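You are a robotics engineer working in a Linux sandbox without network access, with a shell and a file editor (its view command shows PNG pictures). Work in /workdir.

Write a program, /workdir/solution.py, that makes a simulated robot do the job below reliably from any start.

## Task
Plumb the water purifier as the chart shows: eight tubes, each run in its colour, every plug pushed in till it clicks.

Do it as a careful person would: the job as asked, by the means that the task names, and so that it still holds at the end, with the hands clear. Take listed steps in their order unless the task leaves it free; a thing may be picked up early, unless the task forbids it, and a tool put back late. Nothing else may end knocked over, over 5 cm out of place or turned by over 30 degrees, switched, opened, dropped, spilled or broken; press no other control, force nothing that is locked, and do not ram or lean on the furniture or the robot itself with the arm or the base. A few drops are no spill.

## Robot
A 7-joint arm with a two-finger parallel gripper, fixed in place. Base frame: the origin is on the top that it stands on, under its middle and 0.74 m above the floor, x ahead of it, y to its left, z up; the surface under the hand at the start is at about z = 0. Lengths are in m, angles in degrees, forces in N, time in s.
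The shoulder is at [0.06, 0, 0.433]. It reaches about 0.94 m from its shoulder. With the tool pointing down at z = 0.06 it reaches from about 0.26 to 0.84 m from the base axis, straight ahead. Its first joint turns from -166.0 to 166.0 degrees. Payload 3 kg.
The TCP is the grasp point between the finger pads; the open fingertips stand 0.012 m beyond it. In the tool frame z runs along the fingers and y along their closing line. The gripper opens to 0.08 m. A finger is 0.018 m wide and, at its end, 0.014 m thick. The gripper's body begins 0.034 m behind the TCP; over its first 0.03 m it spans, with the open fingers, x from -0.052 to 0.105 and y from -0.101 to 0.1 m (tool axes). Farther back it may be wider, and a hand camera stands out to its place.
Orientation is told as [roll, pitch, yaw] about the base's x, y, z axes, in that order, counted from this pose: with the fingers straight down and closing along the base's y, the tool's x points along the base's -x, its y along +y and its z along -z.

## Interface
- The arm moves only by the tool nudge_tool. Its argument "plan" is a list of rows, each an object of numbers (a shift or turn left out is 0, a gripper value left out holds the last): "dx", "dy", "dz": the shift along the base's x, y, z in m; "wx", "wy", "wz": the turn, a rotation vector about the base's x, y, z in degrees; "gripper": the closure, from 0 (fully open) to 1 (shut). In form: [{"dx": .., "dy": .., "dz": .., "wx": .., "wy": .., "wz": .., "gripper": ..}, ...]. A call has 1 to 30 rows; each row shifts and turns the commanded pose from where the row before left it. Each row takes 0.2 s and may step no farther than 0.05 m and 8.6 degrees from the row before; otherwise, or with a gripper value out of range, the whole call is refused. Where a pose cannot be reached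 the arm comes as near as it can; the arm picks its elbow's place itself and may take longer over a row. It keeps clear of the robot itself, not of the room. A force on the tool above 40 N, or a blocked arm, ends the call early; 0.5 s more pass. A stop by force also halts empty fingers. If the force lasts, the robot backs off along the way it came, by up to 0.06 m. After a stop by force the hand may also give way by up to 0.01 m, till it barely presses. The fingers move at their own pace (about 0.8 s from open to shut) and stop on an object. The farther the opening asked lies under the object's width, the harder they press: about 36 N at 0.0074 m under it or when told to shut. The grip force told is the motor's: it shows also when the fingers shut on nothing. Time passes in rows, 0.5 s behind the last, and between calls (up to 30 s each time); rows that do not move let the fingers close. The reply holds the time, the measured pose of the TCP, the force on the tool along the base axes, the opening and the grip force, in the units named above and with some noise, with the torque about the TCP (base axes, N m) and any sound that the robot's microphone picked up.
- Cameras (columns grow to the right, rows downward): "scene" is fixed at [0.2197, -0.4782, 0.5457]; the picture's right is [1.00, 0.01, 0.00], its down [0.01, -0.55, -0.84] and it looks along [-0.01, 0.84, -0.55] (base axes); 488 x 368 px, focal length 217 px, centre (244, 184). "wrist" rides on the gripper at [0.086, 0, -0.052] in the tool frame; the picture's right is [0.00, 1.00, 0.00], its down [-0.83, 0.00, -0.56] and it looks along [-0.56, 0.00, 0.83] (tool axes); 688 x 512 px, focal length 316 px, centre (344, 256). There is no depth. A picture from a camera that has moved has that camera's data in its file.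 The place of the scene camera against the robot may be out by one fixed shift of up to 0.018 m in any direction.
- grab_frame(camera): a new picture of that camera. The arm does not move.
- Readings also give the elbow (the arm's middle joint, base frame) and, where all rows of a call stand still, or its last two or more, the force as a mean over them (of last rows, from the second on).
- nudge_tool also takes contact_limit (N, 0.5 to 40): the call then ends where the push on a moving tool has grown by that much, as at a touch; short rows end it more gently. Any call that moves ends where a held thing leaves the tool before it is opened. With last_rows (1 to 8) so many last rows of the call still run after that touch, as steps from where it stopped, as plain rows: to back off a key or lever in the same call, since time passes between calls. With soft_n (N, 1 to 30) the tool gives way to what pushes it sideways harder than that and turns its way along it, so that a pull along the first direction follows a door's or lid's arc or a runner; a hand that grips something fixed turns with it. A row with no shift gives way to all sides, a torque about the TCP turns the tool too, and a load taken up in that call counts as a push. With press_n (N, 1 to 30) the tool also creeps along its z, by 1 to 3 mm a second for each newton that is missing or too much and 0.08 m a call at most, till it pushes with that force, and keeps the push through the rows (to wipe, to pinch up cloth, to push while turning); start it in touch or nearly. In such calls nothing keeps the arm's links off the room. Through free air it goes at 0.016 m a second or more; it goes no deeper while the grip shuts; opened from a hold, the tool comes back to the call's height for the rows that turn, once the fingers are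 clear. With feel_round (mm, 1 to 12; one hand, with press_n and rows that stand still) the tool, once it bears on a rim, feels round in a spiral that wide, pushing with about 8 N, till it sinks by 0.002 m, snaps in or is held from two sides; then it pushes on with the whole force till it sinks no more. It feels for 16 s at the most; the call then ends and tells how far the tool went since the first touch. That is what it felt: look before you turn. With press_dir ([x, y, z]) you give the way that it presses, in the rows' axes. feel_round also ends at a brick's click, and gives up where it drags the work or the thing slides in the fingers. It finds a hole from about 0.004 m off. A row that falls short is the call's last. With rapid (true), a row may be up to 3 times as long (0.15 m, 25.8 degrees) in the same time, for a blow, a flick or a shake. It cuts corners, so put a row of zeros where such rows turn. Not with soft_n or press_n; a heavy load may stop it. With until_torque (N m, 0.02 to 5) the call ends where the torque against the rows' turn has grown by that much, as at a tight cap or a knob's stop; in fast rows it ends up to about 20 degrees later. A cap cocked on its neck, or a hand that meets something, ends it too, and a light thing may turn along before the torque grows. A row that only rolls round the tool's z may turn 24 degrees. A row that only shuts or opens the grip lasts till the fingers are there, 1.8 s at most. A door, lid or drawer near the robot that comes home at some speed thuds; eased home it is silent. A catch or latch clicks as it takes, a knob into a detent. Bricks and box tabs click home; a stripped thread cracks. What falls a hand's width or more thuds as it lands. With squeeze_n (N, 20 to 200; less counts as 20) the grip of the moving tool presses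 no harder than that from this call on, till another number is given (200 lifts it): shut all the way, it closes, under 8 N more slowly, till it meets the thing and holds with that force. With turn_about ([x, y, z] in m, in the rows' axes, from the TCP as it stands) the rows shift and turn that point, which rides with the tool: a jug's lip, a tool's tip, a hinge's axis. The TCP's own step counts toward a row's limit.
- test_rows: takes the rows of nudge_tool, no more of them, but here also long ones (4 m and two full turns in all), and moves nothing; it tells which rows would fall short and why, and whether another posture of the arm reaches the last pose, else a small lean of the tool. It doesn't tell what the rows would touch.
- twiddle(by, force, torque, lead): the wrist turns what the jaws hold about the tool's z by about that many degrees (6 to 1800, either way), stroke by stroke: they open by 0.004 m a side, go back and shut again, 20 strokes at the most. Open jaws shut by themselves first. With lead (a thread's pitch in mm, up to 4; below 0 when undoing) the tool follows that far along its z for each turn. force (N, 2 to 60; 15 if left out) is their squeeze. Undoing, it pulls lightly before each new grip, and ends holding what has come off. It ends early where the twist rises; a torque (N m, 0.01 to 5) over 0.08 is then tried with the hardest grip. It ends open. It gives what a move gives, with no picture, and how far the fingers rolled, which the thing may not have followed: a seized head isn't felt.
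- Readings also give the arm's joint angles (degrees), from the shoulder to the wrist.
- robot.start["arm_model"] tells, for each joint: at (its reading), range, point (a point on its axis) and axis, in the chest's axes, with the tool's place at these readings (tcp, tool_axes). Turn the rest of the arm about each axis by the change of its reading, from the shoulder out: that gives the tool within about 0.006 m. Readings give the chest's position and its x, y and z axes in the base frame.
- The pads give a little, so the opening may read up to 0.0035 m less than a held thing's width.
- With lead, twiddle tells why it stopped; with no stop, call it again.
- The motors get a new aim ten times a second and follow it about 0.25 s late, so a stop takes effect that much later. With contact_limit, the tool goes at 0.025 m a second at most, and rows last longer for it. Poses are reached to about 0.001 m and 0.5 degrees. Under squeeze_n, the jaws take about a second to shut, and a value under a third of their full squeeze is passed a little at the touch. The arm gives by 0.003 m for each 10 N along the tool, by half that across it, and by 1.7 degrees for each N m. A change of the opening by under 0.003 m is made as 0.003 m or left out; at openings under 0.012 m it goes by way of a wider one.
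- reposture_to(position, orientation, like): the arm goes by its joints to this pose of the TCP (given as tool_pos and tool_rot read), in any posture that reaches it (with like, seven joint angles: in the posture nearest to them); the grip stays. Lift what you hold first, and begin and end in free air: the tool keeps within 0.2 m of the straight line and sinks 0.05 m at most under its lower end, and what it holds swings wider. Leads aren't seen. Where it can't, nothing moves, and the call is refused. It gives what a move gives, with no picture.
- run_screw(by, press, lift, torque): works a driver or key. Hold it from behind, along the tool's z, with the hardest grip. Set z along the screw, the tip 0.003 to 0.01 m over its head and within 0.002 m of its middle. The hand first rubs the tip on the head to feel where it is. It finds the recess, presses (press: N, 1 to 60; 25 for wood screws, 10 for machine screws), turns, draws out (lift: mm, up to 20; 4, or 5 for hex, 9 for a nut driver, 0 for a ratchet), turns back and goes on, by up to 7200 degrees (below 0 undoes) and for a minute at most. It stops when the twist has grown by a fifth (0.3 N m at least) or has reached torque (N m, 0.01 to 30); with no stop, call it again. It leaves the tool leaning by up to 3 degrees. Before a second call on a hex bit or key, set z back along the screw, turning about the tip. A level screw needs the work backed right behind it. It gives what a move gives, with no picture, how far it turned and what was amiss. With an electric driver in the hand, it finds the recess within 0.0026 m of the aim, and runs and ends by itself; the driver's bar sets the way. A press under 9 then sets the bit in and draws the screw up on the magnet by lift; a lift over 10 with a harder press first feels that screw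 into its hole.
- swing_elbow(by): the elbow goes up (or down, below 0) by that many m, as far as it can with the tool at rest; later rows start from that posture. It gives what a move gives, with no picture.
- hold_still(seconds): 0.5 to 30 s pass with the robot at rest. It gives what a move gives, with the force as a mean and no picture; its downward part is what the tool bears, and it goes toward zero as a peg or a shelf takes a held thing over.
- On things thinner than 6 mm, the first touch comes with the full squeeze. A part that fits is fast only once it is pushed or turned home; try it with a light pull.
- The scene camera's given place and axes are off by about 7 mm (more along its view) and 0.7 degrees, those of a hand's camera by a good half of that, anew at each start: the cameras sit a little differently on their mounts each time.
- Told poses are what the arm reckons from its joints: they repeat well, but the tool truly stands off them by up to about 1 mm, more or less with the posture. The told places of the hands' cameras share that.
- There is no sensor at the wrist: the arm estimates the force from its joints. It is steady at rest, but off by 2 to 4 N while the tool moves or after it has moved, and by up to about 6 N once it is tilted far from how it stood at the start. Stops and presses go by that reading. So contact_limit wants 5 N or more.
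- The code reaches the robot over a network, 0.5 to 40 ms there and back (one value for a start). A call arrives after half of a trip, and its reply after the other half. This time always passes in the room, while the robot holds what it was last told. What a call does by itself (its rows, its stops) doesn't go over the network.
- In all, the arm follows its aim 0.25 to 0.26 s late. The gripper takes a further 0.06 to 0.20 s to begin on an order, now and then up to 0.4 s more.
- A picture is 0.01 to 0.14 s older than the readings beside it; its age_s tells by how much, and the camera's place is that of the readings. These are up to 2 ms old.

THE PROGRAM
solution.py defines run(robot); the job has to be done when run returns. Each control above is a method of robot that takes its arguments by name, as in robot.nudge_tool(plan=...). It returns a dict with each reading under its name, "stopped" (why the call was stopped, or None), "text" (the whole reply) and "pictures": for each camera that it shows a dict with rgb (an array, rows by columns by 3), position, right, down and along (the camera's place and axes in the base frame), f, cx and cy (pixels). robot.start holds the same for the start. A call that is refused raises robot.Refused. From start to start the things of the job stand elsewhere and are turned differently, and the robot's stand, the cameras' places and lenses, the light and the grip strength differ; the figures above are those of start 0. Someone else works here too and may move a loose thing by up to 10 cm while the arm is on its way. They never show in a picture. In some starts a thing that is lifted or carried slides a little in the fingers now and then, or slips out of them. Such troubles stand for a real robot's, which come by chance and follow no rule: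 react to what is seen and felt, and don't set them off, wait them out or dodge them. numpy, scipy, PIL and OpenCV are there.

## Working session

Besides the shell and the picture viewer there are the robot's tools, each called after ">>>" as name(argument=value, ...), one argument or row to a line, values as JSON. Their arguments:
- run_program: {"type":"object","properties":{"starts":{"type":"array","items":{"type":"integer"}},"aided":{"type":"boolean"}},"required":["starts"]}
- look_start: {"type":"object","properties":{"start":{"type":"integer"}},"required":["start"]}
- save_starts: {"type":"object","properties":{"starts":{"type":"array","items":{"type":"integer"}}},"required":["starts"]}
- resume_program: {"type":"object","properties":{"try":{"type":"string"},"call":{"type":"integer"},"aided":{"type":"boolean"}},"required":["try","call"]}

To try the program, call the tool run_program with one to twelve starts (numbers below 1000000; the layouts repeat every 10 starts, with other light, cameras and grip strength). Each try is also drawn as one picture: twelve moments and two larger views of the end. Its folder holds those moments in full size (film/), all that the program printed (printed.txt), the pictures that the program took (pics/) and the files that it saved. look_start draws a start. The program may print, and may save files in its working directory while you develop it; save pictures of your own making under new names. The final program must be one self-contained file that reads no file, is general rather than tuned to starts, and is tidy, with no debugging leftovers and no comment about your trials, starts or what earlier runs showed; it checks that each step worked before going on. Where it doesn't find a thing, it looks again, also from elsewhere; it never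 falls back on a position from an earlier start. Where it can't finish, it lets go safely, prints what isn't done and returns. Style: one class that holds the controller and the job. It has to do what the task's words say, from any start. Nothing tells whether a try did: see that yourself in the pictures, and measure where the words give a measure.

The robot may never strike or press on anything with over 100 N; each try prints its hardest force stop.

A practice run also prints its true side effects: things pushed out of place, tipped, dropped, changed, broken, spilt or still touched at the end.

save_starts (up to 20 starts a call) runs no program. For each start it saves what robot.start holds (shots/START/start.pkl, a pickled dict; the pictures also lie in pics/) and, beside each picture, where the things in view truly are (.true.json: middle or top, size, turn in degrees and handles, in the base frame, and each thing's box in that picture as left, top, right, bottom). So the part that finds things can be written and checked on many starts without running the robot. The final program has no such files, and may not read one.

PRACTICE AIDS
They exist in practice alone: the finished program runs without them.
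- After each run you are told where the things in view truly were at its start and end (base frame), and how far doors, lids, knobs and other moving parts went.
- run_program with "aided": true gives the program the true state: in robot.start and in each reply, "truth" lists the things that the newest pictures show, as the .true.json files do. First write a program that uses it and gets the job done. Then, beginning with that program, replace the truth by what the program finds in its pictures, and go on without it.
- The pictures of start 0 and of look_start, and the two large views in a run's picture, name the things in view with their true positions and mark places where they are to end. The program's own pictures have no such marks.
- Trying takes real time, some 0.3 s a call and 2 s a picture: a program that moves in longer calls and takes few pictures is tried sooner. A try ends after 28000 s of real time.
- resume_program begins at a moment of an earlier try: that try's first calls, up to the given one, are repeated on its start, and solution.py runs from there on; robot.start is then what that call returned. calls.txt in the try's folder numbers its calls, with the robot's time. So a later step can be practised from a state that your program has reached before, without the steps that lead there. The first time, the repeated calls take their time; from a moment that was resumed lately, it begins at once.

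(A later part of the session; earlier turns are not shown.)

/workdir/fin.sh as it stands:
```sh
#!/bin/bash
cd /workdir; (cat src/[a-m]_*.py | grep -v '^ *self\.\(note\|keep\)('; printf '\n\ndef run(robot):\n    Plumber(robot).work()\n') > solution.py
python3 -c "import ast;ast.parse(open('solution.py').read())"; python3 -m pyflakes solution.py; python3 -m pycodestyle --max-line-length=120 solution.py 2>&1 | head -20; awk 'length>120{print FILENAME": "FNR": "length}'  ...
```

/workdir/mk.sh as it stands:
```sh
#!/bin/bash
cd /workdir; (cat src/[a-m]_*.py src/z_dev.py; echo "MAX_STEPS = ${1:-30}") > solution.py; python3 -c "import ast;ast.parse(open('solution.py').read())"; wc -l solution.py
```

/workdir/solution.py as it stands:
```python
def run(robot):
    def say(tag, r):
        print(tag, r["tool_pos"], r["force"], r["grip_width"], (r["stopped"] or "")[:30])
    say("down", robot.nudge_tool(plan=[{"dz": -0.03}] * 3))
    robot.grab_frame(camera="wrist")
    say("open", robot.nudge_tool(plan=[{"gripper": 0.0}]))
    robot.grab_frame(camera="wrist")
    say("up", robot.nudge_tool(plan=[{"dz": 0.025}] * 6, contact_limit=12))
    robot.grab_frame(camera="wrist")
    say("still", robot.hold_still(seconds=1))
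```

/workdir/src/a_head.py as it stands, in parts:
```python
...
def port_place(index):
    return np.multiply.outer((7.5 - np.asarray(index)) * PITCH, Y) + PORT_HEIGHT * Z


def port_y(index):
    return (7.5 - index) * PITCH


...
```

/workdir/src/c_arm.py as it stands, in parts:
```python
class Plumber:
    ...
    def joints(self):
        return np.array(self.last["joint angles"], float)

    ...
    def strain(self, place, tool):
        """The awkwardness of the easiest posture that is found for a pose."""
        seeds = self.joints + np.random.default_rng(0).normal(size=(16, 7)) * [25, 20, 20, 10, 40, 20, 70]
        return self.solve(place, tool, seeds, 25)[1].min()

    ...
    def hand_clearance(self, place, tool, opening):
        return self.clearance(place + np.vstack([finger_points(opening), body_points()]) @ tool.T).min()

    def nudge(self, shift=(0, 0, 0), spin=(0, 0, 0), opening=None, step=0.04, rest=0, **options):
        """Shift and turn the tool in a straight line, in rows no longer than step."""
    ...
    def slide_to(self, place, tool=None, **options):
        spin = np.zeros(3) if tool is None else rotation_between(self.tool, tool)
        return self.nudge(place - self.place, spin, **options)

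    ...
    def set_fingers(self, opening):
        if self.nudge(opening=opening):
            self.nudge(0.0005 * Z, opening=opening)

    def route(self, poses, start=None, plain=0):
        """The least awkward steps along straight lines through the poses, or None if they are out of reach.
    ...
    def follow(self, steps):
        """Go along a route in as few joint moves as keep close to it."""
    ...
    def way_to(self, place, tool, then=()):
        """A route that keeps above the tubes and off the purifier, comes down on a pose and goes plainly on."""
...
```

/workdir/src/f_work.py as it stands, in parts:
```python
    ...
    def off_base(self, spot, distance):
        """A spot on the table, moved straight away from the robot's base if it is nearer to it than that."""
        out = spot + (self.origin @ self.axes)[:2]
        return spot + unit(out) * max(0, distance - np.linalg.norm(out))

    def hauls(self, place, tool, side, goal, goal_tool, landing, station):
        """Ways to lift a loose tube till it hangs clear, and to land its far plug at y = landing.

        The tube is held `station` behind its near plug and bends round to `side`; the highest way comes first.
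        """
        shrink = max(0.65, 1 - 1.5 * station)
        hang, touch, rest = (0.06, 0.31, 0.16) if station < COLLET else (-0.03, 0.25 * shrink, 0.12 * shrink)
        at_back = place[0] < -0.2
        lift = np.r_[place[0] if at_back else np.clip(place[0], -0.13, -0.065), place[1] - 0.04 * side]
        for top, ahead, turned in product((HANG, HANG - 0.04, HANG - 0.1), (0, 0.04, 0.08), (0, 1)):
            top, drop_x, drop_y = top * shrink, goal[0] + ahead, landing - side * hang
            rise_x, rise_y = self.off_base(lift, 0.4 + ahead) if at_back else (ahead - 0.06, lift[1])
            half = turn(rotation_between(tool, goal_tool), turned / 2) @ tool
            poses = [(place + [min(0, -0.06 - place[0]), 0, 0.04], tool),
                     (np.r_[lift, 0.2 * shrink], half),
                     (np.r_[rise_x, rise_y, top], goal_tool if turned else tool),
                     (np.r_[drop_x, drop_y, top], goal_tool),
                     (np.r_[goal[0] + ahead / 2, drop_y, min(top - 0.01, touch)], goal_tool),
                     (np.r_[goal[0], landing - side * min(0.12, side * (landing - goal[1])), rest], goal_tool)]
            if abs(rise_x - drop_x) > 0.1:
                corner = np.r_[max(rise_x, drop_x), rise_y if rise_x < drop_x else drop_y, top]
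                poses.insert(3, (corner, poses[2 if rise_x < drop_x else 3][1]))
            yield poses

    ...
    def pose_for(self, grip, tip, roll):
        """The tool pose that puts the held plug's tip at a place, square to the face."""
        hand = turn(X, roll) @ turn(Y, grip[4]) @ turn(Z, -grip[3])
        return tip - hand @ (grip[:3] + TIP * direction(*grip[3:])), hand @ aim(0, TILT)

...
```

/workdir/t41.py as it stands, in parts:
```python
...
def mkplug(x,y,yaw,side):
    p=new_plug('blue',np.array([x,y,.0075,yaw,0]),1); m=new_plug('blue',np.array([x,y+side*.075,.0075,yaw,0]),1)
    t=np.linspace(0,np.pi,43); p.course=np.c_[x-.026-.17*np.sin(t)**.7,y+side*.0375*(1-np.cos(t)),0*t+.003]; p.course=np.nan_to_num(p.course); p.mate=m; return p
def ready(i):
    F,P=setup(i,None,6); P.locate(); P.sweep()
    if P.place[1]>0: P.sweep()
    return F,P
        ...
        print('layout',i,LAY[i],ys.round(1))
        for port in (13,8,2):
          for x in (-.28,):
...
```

```bash
cd /workdir && cat > t42.py <<'E'
from t41 import *
for i,x,y in ((4,-.28,-.1),(4,-.28,-.15),(3,-.28,0),(5,-.28,-.4)):
    F,P=ready(i); pl=mkplug(x,y,0,1); R=aim(0,TILT); p=pl.centre-GOOD_GRIP[:3]
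    way,b=P.way_to(p+HOVER*Z,R,[(p,R)]); P.follow(way); P.slide_to(p)
    print(i,x,y,'radial',np.linalg.norm((p+P.origin@P.axes)[:2]).round(3),P.joints.round(),'strain',round(P.strain(p,R),1))
    place,tool=P.pose_for(GOOD_GRIP,port_place(8)+SHOWING,0)
    for poses in list(P.hauls(P.place,P.tool,1,place,tool,port_y(8)+.11,0))[:6:2]:
        print('  ',[(q[0].round(2).tolist(),round(P.strain(*q),1),bool(P.route(poses[:k+1]))) for k,q in enumerate(poses[:4])])
E
OMP_NUM_THREADS=1 python3 t42.py
```

```text
4 -0.28 -0.1 radial 0.326 [108.  60. -29. 145. 122.  11.  11.] strain 0.1
   [([-0.3, -0.1, 0.06], np.float64(0.4), True), ([-0.3, -0.14, 0.2], np.float64(19.5), False), ([-0.26, -0.04, 0.38], np.float64(19.6), False), ([-0.05, -0.04, 0.38], np.float64(0.8), False)]
   [([-0.3, -0.1, 0.06], np.float64(0.4), True), ([-0.3, -0.14, 0.2], np.float64(19.5), False), ([-0.24, 0.0, 0.38], np.float64(23.0), False), ([-0.01, 0.0, 0.38], np.float64(0.0), False)]
   [([-0.3, -0.1, 0.06], np.float64(0.4), True), ([-0.3, -0.14, 0.2], np.float64(19.5), False), ([-0.23, 0.04, 0.38], np.float64(7.5), False), ([0.03, 0.04, 0.38], np.float64(0.0), False)]
4 -0.28 -0.15 radial 0.279 [110.  60. -26. 149. 138.  12.  -2.] strain 0.1
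   [([-0.3, -0.15, 0.06], np.float64(0.4), True), ([-0.3, -0.19, 0.2], np.float64(17.5), False), ([-0.23, -0.05, 0.38], np.float64(17.5), False), ([-0.05, -0.05, 0.38], np.float64(2.9), False)]
   [([-0.3, -0.15, 0.06], np.float64(0.4), True), ([-0.3, -0.19, 0.2], np.float64(17.5), False), ([-0.21, -0.01, 0.38], np.float64(15.6), False), ([-0.01, -0.01, 0.38], np.float64(0.0), False)]
   [([-0.3, -0.15, 0.06], np.float64(0.4), True), ([-0.3, -0.19, 0.2], np.float64(17.5), False), ([-0.2, 0.03, 0.38], np.float64(5.2), False), ([0.03, 0.03, 0.38], np.float64(0.0), False)]
3 -0.28 0 radial 0.326 [112.  62. -31. 146. 120.  14.  15.] strain 0.1
   [([-0.3, 0.0, 0.06], np.float64(0.3), True), ([-0.3, -0.04, 0.2], np.float64(19.6), False), ([-0.26, 0.06, 0.38], np.float64(26.1), False), ([-0.05, 0.06, 0.38], np.float64(0.8), False)]
   [([-0.3, 0.0, 0.06], np.float64(0.3), True), ([-0.3, -0.04, 0.2], np.float64(19.6), False), ([-0.24, 0.1, 0.38], np.float64(18.1), False), ([-0.01, 0.1, 0.38], np.float64(0.0), False)]
   [([-0.3, 0.0, 0.06], np.float64(0.3), True), ([-0.3, -0.04, 0.2], np.float64(19.6), False), ([-0.23, 0.14, 0.38], np.float64(7.8), False), ([0.03, 0.14, 0.38], np.float64(0.0), False)]
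5 -0.28 -0.4 radial 0.797 [-67.  86.  40.  55. -25.  50. -88.] strain 0.2
   [([-0.3, -0.4, 0.06], np.float64(0.0), True), ([-0.3, -0.44, 0.2], np.float64(0.3), True), ([-0.3, -0.44, 0.38], np.float64(1.8), True), ([-0.05, -0.44, 0.38], np.float64(inf), False)]
   [([-0.3, -0.4, 0.06], np.float64(0.0), True), ([-0.3, -0.44, 0.2], np.float64(0.3), True), ([-0.3, -0.44, 0.38], np.float64(1.8), True), ([-0.01, -0.44, 0.38], np.float64(inf), False)]
   [([-0.3, -0.4, 0.06], np.float64(0.0), True), ([-0.3, -0.44, 0.2], np.float64(0.3), True), ([-0.3, -0.44, 0.38], np.float64(1.8), True), ([0.03, -0.44, 0.38], np.float64(inf), False)]
```

```bash
cd /workdir && python3 - <<'E'
def sub(f,a,b):
    s=open(f).read(); assert s.count(a)==1,(f,a,s.count(a)); open(f,'w').write(s.replace(a,b))
sub('src/f_work.py','''                     (np.r_[lift, 0.2 * shrink], half),
''','''                     (np.r_[self.off_base(lift, 0.32 + ahead) if at_back else lift, 0.2 * shrink], half),
''')
sub('src/f_work.py','''                poses.insert(3, (corner, poses[2 if rise_x < drop_x else 3][1]))
''','''                yield poses[:3] + [(corner, poses[2 if rise_x < drop_x else 3][1])] + poses[3:]
''')
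E
sed -i 's/for port in (13,8,2)/for port in (13,5)/' t41.py; time OMP_NUM_THREADS=1 OPENBLAS_NUM_THREADS=1 python3 t41.py 4 2 3 5; grep -n "stand.min() < 0.06" -B3 -A3 src/e_plan.py; grep -n "def withdraw" -A12 src/d_survey.py; grep -n "def let_go" -A8 src/f_work.py
```

```text
layout 4 (-45, 0.4, 0.41) [-0.5 -0.4 -0.3 -0.2 -0.2 -0.1 -0.1 -0.   0.   0.1  0.2  0.2  0.3  0.4]
13 -0.28   -     -     -     -   0.38  0.38  0.38  0.38  0.38  0.38  0.38  0.38  0.38  0.38 
5 -0.28   -     -     -     -   0.38  0.38  0.38  0.38  0.38  0.38  0.38  0.38  0.38  0.38 
layout 2 (-45, 0.35, 0.46) [-0.5 -0.4 -0.3 -0.2 -0.2 -0.1 -0.1 -0.   0.   0.1  0.2  0.2  0.3  0.4]
13 -0.28   -     -     -     -   0.38  0.38  0.38  0.38  0.38  0.38  0.38  0.38  0.38    -  
5 -0.28   -     -     -     -   0.38  0.38  0.38  0.38  0.38  0.38  0.38  0.38  0.38    -  
layout 3 (-45, 0.4, 0.31) [-0.5 -0.4 -0.3 -0.2 -0.2 -0.1 -0.1 -0.   0.   0.1  0.2  0.2  0.3  0.4]
13 -0.28   -     -     -     -     -     -     -   0.38  0.38  0.38  0.38  0.38  0.38  0.38 
5 -0.28   -     -     -     -     -     -     -   0.38  0.38  0.38  0.38  0.38  0.38  0.38 
layout 5 (45, 0.4, -0.39) [-0.5 -0.4 -0.3 -0.2 -0.2 -0.1 -0.1 -0.   0.   0.1  0.2  0.2  0.3  0.4]
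13 -0.28   -   0.38  0.38  0.38  0.38  0.38  0.38  0.38  0.38  0.38    -     -     -     -  
5 -0.28   -   0.38  0.38  0.38  0.38  0.38  0.38  0.38  0.38  0.38    -     -     -     -  
131-                    + 0.7 * abs(centre[1] - port_y(own[1])) + 5 * max(0, abs(centre[1] + WIDTH / 2) - 0.45)
132-                    + 0.6 * self.misfortune(centre, "lay"))
133-            if centre[0] < -0.2:
134:                cost += 0.5 + 10 * (stand.min() < 0.06)
135-            else:
136-                cost += (4 * bool(zone and zone[0] - WIDTH - 0.02 < centre[1] < zone[1] + 0.025)
137-                         + any(low - WIDTH < centre[1] < high for low, high in later) + 2 * (stand.min() < 0.01))
84:    def withdraw(self):
85-        """Lift the hand clear of the tubes, and go back the way that it came if no other way is open."""
86-        back = np.clip(self.place[0] + 0.06, 0, 0.04)
87-        if self.place[2] < (0.08 if back else 0.045):
88-            self.nudge((-back, 0, 0.04), step=0.02)
89-        trail = self.trail[:]
90-        while len(trail) > 1 and not self.way_to(trail[0].place, trail[0].tool)[0]:
91-            self.note('retrace')
92-            self.follow([trail.pop()])
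137:    def let_go(self):
138-        """Lay down whatever is in the hand, away from the face, and open the fingers."""
139-        if 0.002 < self.last["grip_width"] and self.last["finger_force"] > 5 and self.place[2] > 0.03:
140-            self.nudge((-np.clip(self.place[0] + 0.11, 0, 0.09), 0, 0), contact_limit=10)
141-            self.nudge((0, 0, 0.025 - self.place[2]), contact_limit=7)
142-        self.set_fingers(max(self.last["grip_width"], 0.026))
143-
144-    # ------------------------------------------------------------ plugging in
145-
real	0m49.888s
user	1m22.638s
sys	0m0.096s
```

```bash
cd /workdir && python3 - <<'E'
def sub(f,a,b):
    s=open(f).read(); assert s.count(a)==1,(f,a,s.count(a)); open(f,'w').write(s.replace(a,b))
sub('src/d_survey.py','''        """Lift the hand clear of the tubes, and go back the way that it came if no other way is open."""
''','''        """Lift the hand off the tubes, open it so that none stays wedged, and back out if no other way is open."""
''')
sub('src/d_survey.py','''            self.nudge((-back, 0, 0.04), step=0.02)
''','''            self.nudge((-back, 0, 0.04), step=0.02)
        if self.last["grip_width"] < OPEN - 0.005 and self.hand_clearance(self.place, self.tool, OPEN) > 0.01:
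            self.set_fingers(OPEN)
''')
sub('src/f_work.py','''        """Lay down whatever is in the hand, away from the face, and open the fingers."""
''','''        """Lay down whatever is in the hand, or slacken a tube that has caught on it, and part the fingers."""
        lower = self.place - np.clip(self.place[2] - 0.08, 0, 0.09) * Z
''')
sub('src/f_work.py','''            self.nudge((0, 0, 0.025 - self.place[2]), contact_limit=7)
''','''            self.nudge((0, 0, 0.025 - self.place[2]), contact_limit=7)
        elif self.last["stopped"] and self.place[2] > 0.1 and self.hand_clearance(lower, self.tool, OPEN) > 0.01:
            self.slide_to(lower, contact_limit=7)
''')
E
./fin.sh && ./mk.sh 90
```

```text
python3.13: No module named pycodestyle
1679 solution.py
1735 solution.py
python3.13: No module named pyflakes
```

>>> run_program(
  starts=[140,142,144,148,147,145,150,152,154,158],
)

```text
start 140: the program ran to its end; ended at 2095 s after 1343 calls; force stops 0; side effects: none; picture: runs/041_start140/film.png
truly, at the start (base frame, m): red tube middle [0.541, 0.308, 0.004]; stem plug middle [0.6, 0.201, 0.008], turned -163.0 degrees; stem plug middle [0.554, 0.186, 0.008], turned -163.0 degrees; yellow tube middle [0.618, 0.4, 0.004]; stem plug middle [0.727, 0.342, 0.008], turned -129.0 degrees; stem plug middle [0.696, 0.305, 0.008], turned -129.0 degrees; yellow tube middle [0.499, 0.188, 0.004]; stem plug middle [0.581, 0.098, 0.008], turned -149.0 degrees; stem plug middle [0.54, 0.073, 0.008], turned -149.0 degrees; yellow tube middle [0.371, 0.117, 0.007]; stem plug middle [0.413, 0.003, 0.008], turned -171.0 degrees; stem plug middle [0.364, -0.007, 0.007], turned -173.0 degrees; black tube middle [0.392, 0.143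, 0.005]; stem plug middle [0.486, 0.065, 0.007], turned -140.0 degrees; stem plug middle [0.457, 0.042, 0.008], turned -136.0 degrees; blue tube middle [0.689, 0.357, 0.012]
truly, at the end (base frame, m): red tube middle [0.705, 0.314, 0.023]; yellow tube middle [0.643, 0.242, 0.024]; yellow tube middle [0.589, 0.195, 0.022]; yellow tube middle [0.54, 0.138, 0.023]; black tube middle [0.454, 0.059, 0.026]; stem plug middle [0.484, -0.073, 0.04], turned 45.0 degrees; blue tube middle [0.371, -0.028, 0.027]; stem plug middle [0.517, -0.04, 0.04], turned -135.0 degrees; stem plug middle [0.382, -0.175, 0.04], turned -135.0 degrees; blue tube middle [0.283, -0.111, 0.022]; stem plug middle [0.416, -0.141, 0.04], turned -135.0 degrees; stem plug middle [0.314, -0.243, 0.04], turned -135.0 degrees; blue tube middle [0.317, -0.077, 0.023]; stem plug middle [0.45, -0.107, 0.04], turned -135.0 degrees; stem plug middle [0.348, -0.209, 0.04], turned -135.0 degrees
16 of 16 plugs are home.
END 16 2094.6 267

start 142: the program did not end by itself; ended at 43768 s after 25870 calls; force stops 0; side effects: none; picture: runs/041_start142/film.png
truly, at the start (base frame, m): red tube middle [0.59, 0.333, 0.004]; stem plug middle [0.657, 0.23, 0.008], turned -159.0 degrees; stem plug middle [0.612, 0.213, 0.008], turned -158.0 degrees; yellow tube middle [0.568, 0.471, 0.004]; stem plug middle [0.652, 0.386, 0.014], turned -145.0 degrees; stem plug middle [0.639, 0.373, 0.008], turned -135.0 degrees; yellow tube middle [0.463, 0.295, 0.006]; stem plug middle [0.571, 0.251, 0.011], turned 75.0 degrees; stem plug middle [0.557, 0.222, 0.008], turned 47.0 degrees; yellow tube middle [0.324, 0.2, 0.004]; stem plug middle [0.397, 0.102, 0.008], turned -155.0 degrees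; stem plug middle [0.354, 0.081, 0.008], turned -155.0 degrees; black tube middle [0.449, 0.2, 0.004]; stem plug middle [0.526, 0.104, 0.008], turned -154.0 degrees; stem plug middle [0.483, 0.082, 0.008], turned -151.0 degrees; blue tube middle [0.663, 0.428, 0.004]
truly, at the end (base frame, m): red tube middle [0.591, 0.325, 0.004]; stem plug middle [0.609, 0.207, 0.008], turned -159.0 degrees; yellow tube middle [0.568, 0.471, 0.005]; yellow tube middle [0.436, 0.255, 0.006]; stem plug middle [0.532, 0.181, 0.008], turned -120.0 degrees; yellow tube middle [0.324, 0.2, 0.004]; stem plug middle [0.397, 0.102, 0.008], turned -155.0 degrees; stem plug middle [0.356, 0.083, 0.008], turned -152.0 degrees; black tube middle [0.447, 0.198, 0.004]; stem plug middle [0.522, 0.101, 0.008], turned -155.0 degrees; stem plug middle [0.483, 0.082, 0.008], turned -151.0 degrees; blue tube middle [0.663, 0.428, 0.004]; blue tube middle [0.281, 0.032, 0.006]; stem plug middle [0.383, -0.015, 0.008], turned 83.0 degrees; stem plug middle [0.393, 0.002, 0.007], turned 47.0 degrees; blue tube middle [0.606, 0.208, 0.009]
Setback: a move fell short.
Setback: a move fell short.
Setback: a move fell short.
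Setback: a move fell short.
Setback: a move fell short.
Setback: a move fell short.
Setback: a move fell short.
Setback: a move fell short.
Setback: a move fell short.
Setback: a move fell short.
Setback: a move fell short.
Setback: a move fell short.

start 144: the program ran to its end; ended at 2203 s after 1442 calls; force stops 0; side effects: none; picture: runs/041_start144/film.png
truly, at the start (base frame, m): red tube middle [0.52, 0.312, 0.005]; stem plug middle [0.591, 0.213, 0.008], turned -155.0 degrees; stem plug middle [0.557, 0.198, 0.014], turned -151.0 degrees; yellow tube middle [0.583, 0.403, 0.004]; stem plug middle [0.703, 0.377, 0.008], turned -113.0 degrees; stem plug middle [0.684, 0.333, 0.008], turned -113.0 degrees; yellow tube middle [0.442, 0.206, 0.006]; stem plug middle [0.511, 0.112, 0.008], turned -155.0 degrees; stem plug middle [0.501, 0.098, 0.007], turned -142.0 degrees; yellow tube middle [0.348, 0.173, 0.004]; stem plug middle [0.425, 0.078, 0.008], turned -152.0 degrees; stem plug middle [0.383, 0.055, 0.008], turned -152.0 degrees; black tube middle [0.425, 0.104, 0.005]; stem plug middle [0.526, 0.031, 0.008], turned -144.0 degrees; stem plug middle [0.487, 0.003, 0.008], turned -144.0 degrees; blue tube middle [0.514, 0.211, 0.006]
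truly, at the end (base frame, m): red tube middle [0.705, 0.315, 0.023]; yellow tube middle [0.588, 0.194, 0.022]; yellow tube middle [0.541, 0.139, 0.023]; yellow tube middle [0.642, 0.24, 0.024]; black tube middle [0.447, 0.051, 0.023]; stem plug middle [0.484, -0.073, 0.04], turned -135.0 degrees; blue tube middle [0.371, -0.029, 0.026]; stem plug middle [0.518, -0.039, 0.04], turned -135.0 degrees; stem plug middle [0.382, -0.175, 0.04], turned -135.0 degrees; blue tube middle [0.284, -0.11, 0.022]; stem plug middle [0.416, -0.141, 0.04], turned -135.0 degrees; stem plug middle [0.314, -0.243, 0.04], turned -135.0 degrees; blue tube middle [0.318, -0.076, 0.025]; stem plug middle [0.45, -0.107, 0.04], turned -135.0 degrees; stem plug middle [0.348, -0.209, 0.04], turned -135.0 degrees
16 of 16 plugs are home.
END 16 2203.4 323

start 148: the program ran to its end; ended at 2495 s after 1617 calls; force stops 0; side effects: none; picture: runs/041_start148/film.png
truly, at the start (base frame, m): red tube middle [0.526, 0.355, 0.004]; stem plug middle [0.621, 0.276, 0.008], turned -140.0 degrees; stem plug middle [0.584, 0.248, 0.008], turned -141.0 degrees; yellow tube middle [0.538, 0.488, 0.004]; stem plug middle [0.65, 0.424, 0.008], turned -135.0 degrees; stem plug middle [0.57, 0.362, 0.008], turned -152.0 degrees; yellow tube middle [0.486, 0.262, 0.004]; stem plug middle [0.586, 0.191, 0.008], turned -137.0 degrees; stem plug middle [0.55, 0.158, 0.008], turned -137.0 degrees; yellow tube middle [0.347, 0.084, 0.004]; stem plug middle [0.445, 0.013, 0.008], turned -138.0 degrees; stem plug middle [0.413, -0.022, 0.008], turned -138.0 degrees; black tube middle [0.322, 0.174, 0.006]; stem plug middle [0.441, 0.147, 0.007], turned -115.0 degrees; stem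 plug middle [0.422, 0.102, 0.008], turned -115.0 degrees; blue tube middle [0.625, 0.434, 0.011]
truly, at the end (base frame, m): red tube middle [0.705, 0.385, 0.023]; stem plug middle [0.823, 0.337, 0.04], turned -136.0 degrees; stem plug middle [0.755, 0.269, 0.04], turned -135.0 degrees; yellow tube middle [0.643, 0.312, 0.024]; stem plug middle [0.789, 0.303, 0.04], turned -135.0 degrees; stem plug middle [0.653, 0.167, 0.04], turned -135.0 degrees; yellow tube middle [0.541, 0.21, 0.023]; stem plug middle [0.687, 0.201, 0.04], turned -135.0 degrees; stem plug middle [0.552, 0.065, 0.04], turned -136.0 degrees; yellow tube middle [0.589, 0.265, 0.022]; stem plug middle [0.721, 0.235, 0.04], turned -135.0 degrees; stem plug middle [0.619, 0.133, 0.04], turned -135.0 degrees; black tube middle [0.453, 0.13, 0.028]; stem plug middle [0.585, 0.099, 0.04], turned -135.0 degrees; stem plug middle [0.484, -0.003, 0.04], turned -135.0 degrees; blue tube middle [0.373, 0.042, 0.026]
16 of 16 plugs are home.
END 16 2495.1 345

start 147: the program ran to its end; ended at 2005 s after 1315 calls; force stops 2, the hardest at 40 N; side effects: none; picture: runs/041_start147/film.png
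truly, at the start (base frame, m): red tube middle [0.494, 0.268, 0.004]; stem plug middle [0.6, 0.204, 0.008], turned -132.0 degrees; stem plug middle [0.566, 0.17, 0.008], turned -132.0 degrees; yellow tube middle [0.675, 0.353, 0.004]; stem plug middle [0.792, 0.317, 0.008], turned -118.0 degrees; stem plug middle [0.769, 0.275, 0.008], turned -118.0 degrees; yellow tube middle [0.486, 0.155, 0.004]; stem plug middle [0.59, 0.09, 0.008], turned -133.0 degrees; stem plug middle [0.558, 0.055, 0.008], turned -133.0 degrees; yellow tube middle [0.304, 0.058, 0.006]; stem plug middle [0.391, -0.023, 0.008], turned -144.0 degrees; stem plug middle [0.372, -0.044, 0.008], turned -136.0 degrees; black tube middle [0.363, 0.093, 0.007]; stem plug middle [0.484, 0.067, 0.007], turned -112.0 degrees; stem plug middle [0.464, 0.029, 0.007], turned -110.0 degrees; blue tube middle [0.557, 0.324, 0.004]
truly, at the end (base frame, m): red tube middle [0.705, 0.315, 0.023]; yellow tube middle [0.541, 0.14, 0.023]; black tube middle [0.453, 0.058, 0.022]; stem plug middle [0.585, 0.029, 0.04], turned -135.0 degrees; stem plug middle [0.484, -0.073, 0.04], turned -135.0 degrees; blue tube middle [0.371, -0.029, 0.024]; stem plug middle [0.382, -0.175, 0.04], turned -135.0 degrees; blue tube middle [0.283, -0.111, 0.022]; stem plug middle [0.416, -0.141, 0.04], turned -135.0 degrees; stem plug middle [0.314, -0.243, 0.04], turned -135.0 degrees; blue tube middle [0.317, -0.077, 0.023]; stem plug middle [0.45, -0.107, 0.04], turned -135.0 degrees; stem plug middle [0.348, -0.209, 0.04], turned -135.0 degrees
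16 of 16 plugs are home.
END 16 2005.4 253

start 145: the program ran to its end; ended at 2001 s after 1427 calls; force stops 1, the hardest at 40 N; side effects: none; picture: runs/041_start145/film.png
truly, at the start (base frame, m): red tube middle [0.257, -0.044, 0.004]; stem plug middle [0.356, 0.027, 0.008], turned -66.0 degrees; stem plug middle [0.369, -0.002, 0.008], turned -57.0 degrees; yellow tube middle [0.205, 0.084, 0.004]; yellow tube middle [0.345, -0.022, 0.005]; stem plug middle [0.455, 0.033, 0.007], turned -75.0 degrees; stem plug middle [0.467, -0.014, 0.007], turned -74.0 degrees; yellow tube middle [0.445, -0.241, 0.004]; stem plug middle [0.533, -0.155, 0.008], turned -57.0 degrees; stem plug middle [0.559, -0.195, 0.008], turned -57.0 degrees; black tube middle [0.503, -0.178, 0.01]; stem plug middle [0.53, -0.06, 0.008], turned -28.0 degrees; stem plug middle [0.572, -0.083, 0.008], turned -28.0 degrees; blue tube middle [0.307, 0.004, 0.012]; stem plug middle [0.379, 0.101, 0.008], turned -26.0 degrees; blue tube middle [0.639, -0.408, 0.006]
truly, at the end (base frame, m): red tube middle [0.254, 0.137, 0.023]; yellow tube middle [0.372, 0.023, 0.022]; yellow tube middle [0.426, -0.025, 0.023]; yellow tube middle [0.324, 0.077, 0.024]; black tube middle [0.513, -0.116, 0.023]; stem plug middle [0.639, -0.082, 0.04], turned -45.0 degrees; blue tube middle [0.595, -0.195, 0.03]; stem plug middle [0.605, -0.048, 0.04], turned -45.0 degrees; stem plug middle [0.741, -0.184, 0.04], turned -45.0 degrees; blue tube middle [0.677, -0.282, 0.022]; stem plug middle [0.707, -0.15, 0.04], turned -45.0 degrees; stem plug middle [0.809, -0.252, 0.04], turned -45.0 degrees; blue tube middle [0.643, -0.249, 0.028]; stem plug middle [0.775, -0.218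, 0.04], turned 135.0 degrees; stem plug middle [0.673, -0.116, 0.04], turned 135.0 degrees
Setback: something was under the hand.
Setback: something was under the hand.
16 of 16 plugs are home.
END 16 2000.5 254

start 150: the program ran to its end; ended at 2212 s after 1461 calls; force stops 0; side effects: none; picture: runs/041_start150/film.png
truly, at the start (base frame, m): red tube middle [0.541, 0.308, 0.004]; stem plug middle [0.6, 0.201, 0.008], turned -163.0 degrees; stem plug middle [0.554, 0.186, 0.008], turned -163.0 degrees; yellow tube middle [0.618, 0.4, 0.004]; stem plug middle [0.727, 0.342, 0.008], turned -129.0 degrees; stem plug middle [0.696, 0.305, 0.008], turned -129.0 degrees; yellow tube middle [0.499, 0.188, 0.004]; stem plug middle [0.581, 0.098, 0.008], turned -149.0 degrees; stem plug middle [0.54, 0.073, 0.008], turned -149.0 degrees; yellow tube middle [0.371, 0.117, 0.007]; stem plug middle [0.413, 0.003, 0.008], turned -171.0 degrees; stem plug middle [0.364, -0.007, 0.007], turned -173.0 degrees; black tube middle [0.392, 0.143, 0.005]; stem plug middle [0.486, 0.065, 0.007], turned -140.0 degrees; stem plug middle [0.457, 0.042, 0.008], turned -136.0 degrees; blue tube middle [0.689, 0.357, 0.012]
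truly, at the end (base frame, m): red tube middle [0.705, 0.314, 0.022]; stem plug middle [0.823, 0.266, 0.04], turned -136.0 degrees; stem plug middle [0.755, 0.198, 0.04], turned -135.0 degrees; yellow tube middle [0.589, 0.194, 0.022]; stem plug middle [0.721, 0.164, 0.04], turned -135.0 degrees; yellow tube middle [0.643, 0.242, 0.024]; stem plug middle [0.789, 0.232, 0.04], turned -135.0 degrees; yellow tube middle [0.541, 0.139, 0.023]; stem plug middle [0.687, 0.13, 0.04], turned -135.0 degrees; black tube middle [0.451, 0.057, 0.023]; stem plug middle [0.484, -0.073, 0.04], turned -135.0 degrees; blue tube middle [0.372, -0.028, 0.026]; stem plug middle [0.517, -0.04, 0.04], turned -135.0 degrees; stem plug middle [0.382, -0.175, 0.04], turned -136.0 degrees; blue tube middle [0.282, -0.112, 0.022]; stem plug middle [0.416, -0.141, 0.04], turned -135.0 degrees
Setback: the plug did not click.
16 of 16 plugs are home.
END 16 2212.0 320

start 152: the program ran to its end; ended at 2339 s after 1532 calls; force stops 2, the hardest at 40 N; side effects: none; picture: runs/041_start152/film.png
truly, at the start (base frame, m): red tube middle [0.59, 0.333, 0.004]; stem plug middle [0.657, 0.23, 0.008], turned -159.0 degrees; stem plug middle [0.612, 0.213, 0.008], turned -158.0 degrees; yellow tube middle [0.568, 0.471, 0.004]; stem plug middle [0.652, 0.386, 0.014], turned -145.0 degrees; stem plug middle [0.639, 0.373, 0.008], turned -135.0 degrees; yellow tube middle [0.463, 0.295, 0.006]; stem plug middle [0.571, 0.251, 0.011], turned 75.0 degrees; stem plug middle [0.557, 0.222, 0.008], turned 47.0 degrees; yellow tube middle [0.324, 0.2, 0.004]; stem plug middle [0.397, 0.102, 0.008], turned -155.0 degrees; stem plug middle [0.354, 0.081, 0.008], turned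 -155.0 degrees; black tube middle [0.449, 0.2, 0.004]; stem plug middle [0.526, 0.104, 0.008], turned -154.0 degrees; stem plug middle [0.483, 0.082, 0.008], turned -151.0 degrees; blue tube middle [0.663, 0.428, 0.004]
truly, at the end (base frame, m): red tube middle [0.709, 0.388, 0.022]; stem plug middle [0.823, 0.337, 0.04], turned -136.0 degrees; stem plug middle [0.755, 0.269, 0.04], turned -135.0 degrees; yellow tube middle [0.541, 0.211, 0.023]; stem plug middle [0.687, 0.201, 0.04], turned -135.0 degrees; stem plug middle [0.551, 0.066, 0.04], turned -135.0 degrees; yellow tube middle [0.589, 0.265, 0.025]; stem plug middle [0.619, 0.133, 0.04], turned 45.0 degrees; stem plug middle [0.721, 0.235, 0.04], turned 46.0 degrees; yellow tube middle [0.642, 0.312, 0.024]; stem plug middle [0.789, 0.303, 0.04], turned -135.0 degrees; stem plug middle [0.653, 0.167, 0.04], turned -135.0 degrees; black tube middle [0.452, 0.129, 0.023]; stem plug middle [0.585, 0.099, 0.04], turned -135.0 degrees; stem plug middle [0.484, -0.003, 0.04], turned -135.0 degrees; blue tube middle [0.371, 0.041, 0.026]
Setback: it slipped out of the fingers.
16 of 16 plugs are home.
END 16 2339.2 291

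start 154: the program ran to its end; ended at 2195 s after 1411 calls; force stops 0; side effects: none; picture: runs/041_start154/film.png
truly, at the start (base frame, m): red tube middle [0.52, 0.312, 0.005]; stem plug middle [0.591, 0.213, 0.008], turned -155.0 degrees; stem plug middle [0.557, 0.198, 0.014], turned -151.0 degrees; yellow tube middle [0.583, 0.403, 0.004]; stem plug middle [0.703, 0.377, 0.008], turned -113.0 degrees; stem plug middle [0.684, 0.333, 0.008], turned -113.0 degrees; yellow tube middle [0.442, 0.206, 0.006]; stem plug middle [0.511, 0.112, 0.008], turned -155.0 degrees; stem plug middle [0.501, 0.098, 0.007], turned -142.0 degrees; yellow tube middle [0.348, 0.173, 0.004]; stem plug middle [0.425, 0.078, 0.008], turned -152.0 degrees; stem plug middle [0.383, 0.055, 0.008], turned -152.0 degrees; black tube middle [0.425, 0.104, 0.005]; stem plug middle [0.526, 0.031, 0.008], turned -144.0 degrees; stem plug middle [0.487, 0.003, 0.008], turned -144.0 degrees; blue tube middle [0.514, 0.211, 0.006]
truly, at the end (base frame, m): red tube middle [0.704, 0.315, 0.025]; yellow tube middle [0.589, 0.194, 0.022]; yellow tube middle [0.644, 0.243, 0.025]; yellow tube middle [0.541, 0.14, 0.023]; black tube middle [0.447, 0.051, 0.022]; stem plug middle [0.484, -0.073, 0.04], turned -135.0 degrees; blue tube middle [0.371, -0.03, 0.024]; stem plug middle [0.518, -0.039, 0.04], turned -135.0 degrees; stem plug middle [0.382, -0.175, 0.04], turned -135.0 degrees; blue tube middle [0.284, -0.111, 0.022]; stem plug middle [0.314, -0.243, 0.04], turned -135.0 degrees; blue tube middle [0.317, -0.077, 0.023]; stem plug middle [0.45, -0.107, 0.04], turned -135.0 degrees; stem plug middle [0.348, -0.209, 0.04], turned -135.0 degrees
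16 of 16 plugs are home.
END 16 2194.5 953

start 158: the program ran to its end; ended at 2309 s after 1577 calls; force stops 2, the hardest at 40 N; side effects: none; picture: runs/041_start158/film.png
truly, at the start (base frame, m): red tube middle [0.526, 0.355, 0.004]; stem plug middle [0.621, 0.276, 0.008], turned -140.0 degrees; stem plug middle [0.584, 0.248, 0.008], turned -141.0 degrees; yellow tube middle [0.538, 0.488, 0.004]; stem plug middle [0.65, 0.425, 0.008], turned -135.0 degrees; stem plug middle [0.569, 0.362, 0.008], turned -152.0 degrees; yellow tube middle [0.486, 0.263, 0.004]; stem plug middle [0.585, 0.191, 0.008], turned -137.0 degrees; stem plug middle [0.55, 0.158, 0.008], turned -137.0 degrees; yellow tube middle [0.347, 0.084, 0.004]; stem plug middle [0.445, 0.013, 0.008], turned -138.0 degrees; stem plug middle [0.413, -0.022, 0.008], turned -138.0 degrees; black tube middle [0.322, 0.174, 0.006]; stem plug middle [0.441, 0.147, 0.007], turned -115.0 degrees; stem plug middle [0.422, 0.102, 0.008], turned -115.0 degrees; blue tube middle [0.625, 0.435, 0.011]
truly, at the end (base frame, m): red tube middle [0.712, 0.389, 0.022]; stem plug middle [0.823, 0.337, 0.04], turned -135.0 degrees; stem plug middle [0.755, 0.269, 0.04], turned -135.0 degrees; yellow tube middle [0.588, 0.265, 0.023]; stem plug middle [0.721, 0.235, 0.04], turned -135.0 degrees; yellow tube middle [0.541, 0.21, 0.023]; stem plug middle [0.687, 0.201, 0.04], turned -135.0 degrees; yellow tube middle [0.642, 0.312, 0.023]; stem plug middle [0.789, 0.303, 0.04], turned -134.0 degrees; black tube middle [0.452, 0.128, 0.023]; stem plug middle [0.484, -0.003, 0.04], turned -135.0 degrees; blue tube middle [0.372, 0.042, 0.027]; stem plug middle [0.382, -0.104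, 0.04], turned 44.0 degrees; stem plug middle [0.517, 0.031, 0.04], turned 45.0 degrees; blue tube middle [0.284, -0.04, 0.022]; stem plug middle [0.314, -0.172, 0.04], turned -135.0 degrees
Setback: the plug did not find the hole.
16 of 16 plugs are home.
END 16 2308.9 313
```

```bash
cd /workdir; cp old/final_038.py solution.py; d=runs/041_start142; wc -l $d/log.txt $d/trace.txt $d/printed.txt; uniq -c $d/log.txt | cut -c1-200 | head -70; cat tr.py
```

```text
   25732 runs/041_start142/log.txt
   25822 runs/041_start142/trace.txt
      12 runs/041_start142/printed.txt
   51566 total
      1 study 7.5 0 0 0 [ 2.5  3.5  4.5  5.5  6.5  7.5  8.5  9.5 10.5 11.5 12.5]
      1 study 12.5 -13 5 0 [ 8.5  9.5 10.5 11.5 12.5 13.5]
      1 study 2.5 1 5 0 [-1.5 -0.5  0.5  1.5  2.5  3.5  4.5  5.5  6.5]
      1 study 5.5 30 20 0 [-1.5 -0.5  0.5  1.5  2.5  3.5  4.5  5.5  6.5  7.5  8.5  9.5]
      1 study 5.5 0 25 0 [0.5 1.5 2.5 3.5 4.5 5.5 6.5 7.5 8.5]
      1 study 5.5 0 25 0 [ 2.5  3.5  4.5  5.5  6.5  7.5  8.5  9.5 10.5]
      1 study 5.5 -30 20 0 [ 1.5  2.5  3.5  4.5  5.5  6.5  7.5  8.5  9.5 10.5 11.5 12.5]
      1 frame [ 0.35   0.459 -0.001] -44.918114466491026 [ 0.005  0.003 -0.003  0.002  0.001 -0.005] 28.2
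      1 == blue -> 15 found 16 cert 16 like 0.99 t 41.4 call 40
      1 PARK blue [-0.077 -0.194  0.008 26.217 -3.63 ] st 0.044 g 0.8 to [-0.29   0.205] c 0.9 top 0.36 1
      1 down [-0.2 -0.2 -0. ] False aside 0
      1 == blue -> 15 found 16 cert 26 like 0.92 t 156.8 call 105
      1 PARK blue [ -0.344   0.063   0.008 260.693  -0.832] st 0.062 g 1.7 to [-0.07  -0.185] c 0.0 top 0.26 1
      1 down [0.1 0.  0.7] False aside 0
      5 retrace
      1 refused 158 [  93.   14. -112.  168. -118.   -8.  -36.] [ 0.314 -0.037  0.196] [ -0.  15. 137.]
      1 retrace
      1 refused 160 [ 123.   21. -142.  171. -133.   -5.  -22.] [ 0.302 -0.062  0.226] [  0.  24. 138.]
      1 TROUBLE a move fell short
     10 retrace
      1 refused 172 [  93.   14. -112.  168. -118.   -8.  -36.] [ 0.314 -0.037  0.196] [ -0.  15. 137.]
      1 retrace
      1 refused 174 [ 123.   21. -142.  171. -133.   -5.  -22.] [ 0.302 -0.062  0.226] [  0.  24. 138.]
      1 TROUBLE a move fell short
     20 retrace
      1 refused 196 [  93.   14. -112.  168. -118.   -8.  -36.] [ 0.314 -0.037  0.196] [ -0.  15. 137.]
      1 retrace
      1 refused 198 [ 123.   21. -142.  171. -133.   -5.  -22.] [ 0.302 -0.062  0.226] [  0.  24. 138.]
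      1 TROUBLE a move fell short
     40 retrace
      1 refused 240 [  93.   14. -112.  168. -118.   -8.  -36.] [ 0.314 -0.037  0.196] [ -0.  15. 137.]
      1 retrace
      1 refused 242 [ 123.   21. -142.  171. -133.   -5.  -22.] [ 0.302 -0.062  0.226] [  0.  24. 138.]
      1 TROUBLE a move fell short
     80 retrace
      1 refused 324 [  93.   14. -112.  168. -118.   -8.  -36.] [ 0.314 -0.037  0.196] [ -0.  15. 137.]
      1 retrace
      1 refused 326 [ 123.   21. -142.  171. -133.   -5.  -22.] [ 0.302 -0.062  0.226] [  0.  24. 138.]
      1 TROUBLE a move fell short
    160 retrace
      1 refused 488 [  93.   14. -112.  168. -118.   -8.  -36.] [ 0.314 -0.037  0.196] [ -0.  15. 137.]
      1 retrace
      1 refused 490 [ 123.   21. -142.  171. -133.   -5.  -22.] [ 0.302 -0.062  0.226] [  0.  24. 138.]
      1 TROUBLE a move fell short
    320 retrace
      1 refused 812 [  93.   14. -112.  168. -118.   -8.  -36.] [ 0.314 -0.037  0.196] [ -0.  15. 137.]
      1 retrace
      1 refused 814 [ 123.   21. -142.  171. -133.   -5.  -22.] [ 0.302 -0.062  0.226] [  0.  24. 138.]
      1 TROUBLE a move fell short
    640 retrace
      1 refused 1456 [  93.   14. -112.  168. -118.   -8.  -36.] [ 0.314 -0.037  0.196] [ -0.  15. 137.]
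      1 retrace
      1 refused 1458 [ 123.   21. -142.  171. -133.   -5.  -22.] [ 0.302 -0.062  0.226] [  0.  24. 138.]
      1 TROUBLE a move fell short
   1280 retrace
      1 refused 2740 [  93.   14. -112.  168. -118.   -8.  -36.] [ 0.314 -0.037  0.196] [ -0.  15. 137.]
      1 retrace
      1 refused 2742 [ 123.   21. -142.  171. -133.   -5.  -22.] [ 0.302 -0.062  0.226] [  0.  24. 138.]
      1 TROUBLE a move fell short
   2560 retrace
      1 refused 5304 [  93.   14. -112.  168. -118.   -8.  -36.] [ 0.314 -0.037  0.196] [ -0.  15. 137.]
      1 retrace
      1 refused 5306 [ 123.   21. -142.  171. -133.   -5.  -22.] [ 0.302 -0.062  0.226] [  0.  24. 138.]
      1 TROUBLE a move fell short
   5120 retrace
      1 refused 10428 [  93.   14. -112.  168. -118.   -8.  -36.] [ 0.314 -0.037  0.196] [ -0.  15. 137.]
      1 retrace
      1 refused 10430 [ 123.   21. -142.  171. -133.   -5.  -22.] [ 0.302 -0.062  0.226] [  0.  24. 138.]
      1 TROUBLE a move fell short
  10240 retrace
import sys,re,ast,glob,numpy as np,pickle
from dv import *
d=glob.glob('runs/'+sys.argv[1])[0]; a,b=int(sys.argv[2]),int(sys.argv[3])
fs=glob.glob(d+'/survey*.pkl'); st=pickle.load(open(fs[0],'rb'))[1] if fs else dict(origin=np.zeros(3),axes=np.eye(3))
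for l in open(d+'/trace.txt'):
    n=int(l.split()[0])
    if a<=n<=b:
        h,t=l.split('=>'); t=ast.literal_eval(t.strip()); D={x.split(':')[0]:x.split(':',1)[1] for x in t if ':' in x}
        g=lambda k:np.array(ast.literal_eval(D[k].strip()))
        R=st['axes'].T@Rotation.from_euler('xyz',g('tool_rot'),degrees=True).as_matrix(); e=Rotation.from_matrix(R).as_euler('ZYX',degrees=True)*[1,-1,1]
        arg=eval(h[h.index('{'):].strip()); s=''
        if 'plan' in arg:
            k,r=arg['plan']; s=f"{(k*np.array([r.get(x,0) for x in ('dx','dy','dz')])@st['axes']*1000).round(1)}"+(f" cl{arg['contact_limit']}" if 'contact_limit' in arg else '')+(' g%.2f'%r['gripper'] if 'gripper' in r else '')
        else: s='like'+str(np.round(arg['like']).astype(int))
        print(n,re.sub(' +',' ',f"{s} > {((g('tool_pos')-st['origin'])@st['axes']*1000).round(1)} {e.round(0)} F{(g('force')@st['axes']).round(0)} {g('joint angles').round().astype(int) if len(sys.argv)>4 else ''}"),*[x[:40] for x in t if x.startswith(('stopp','heard','row'))])
```

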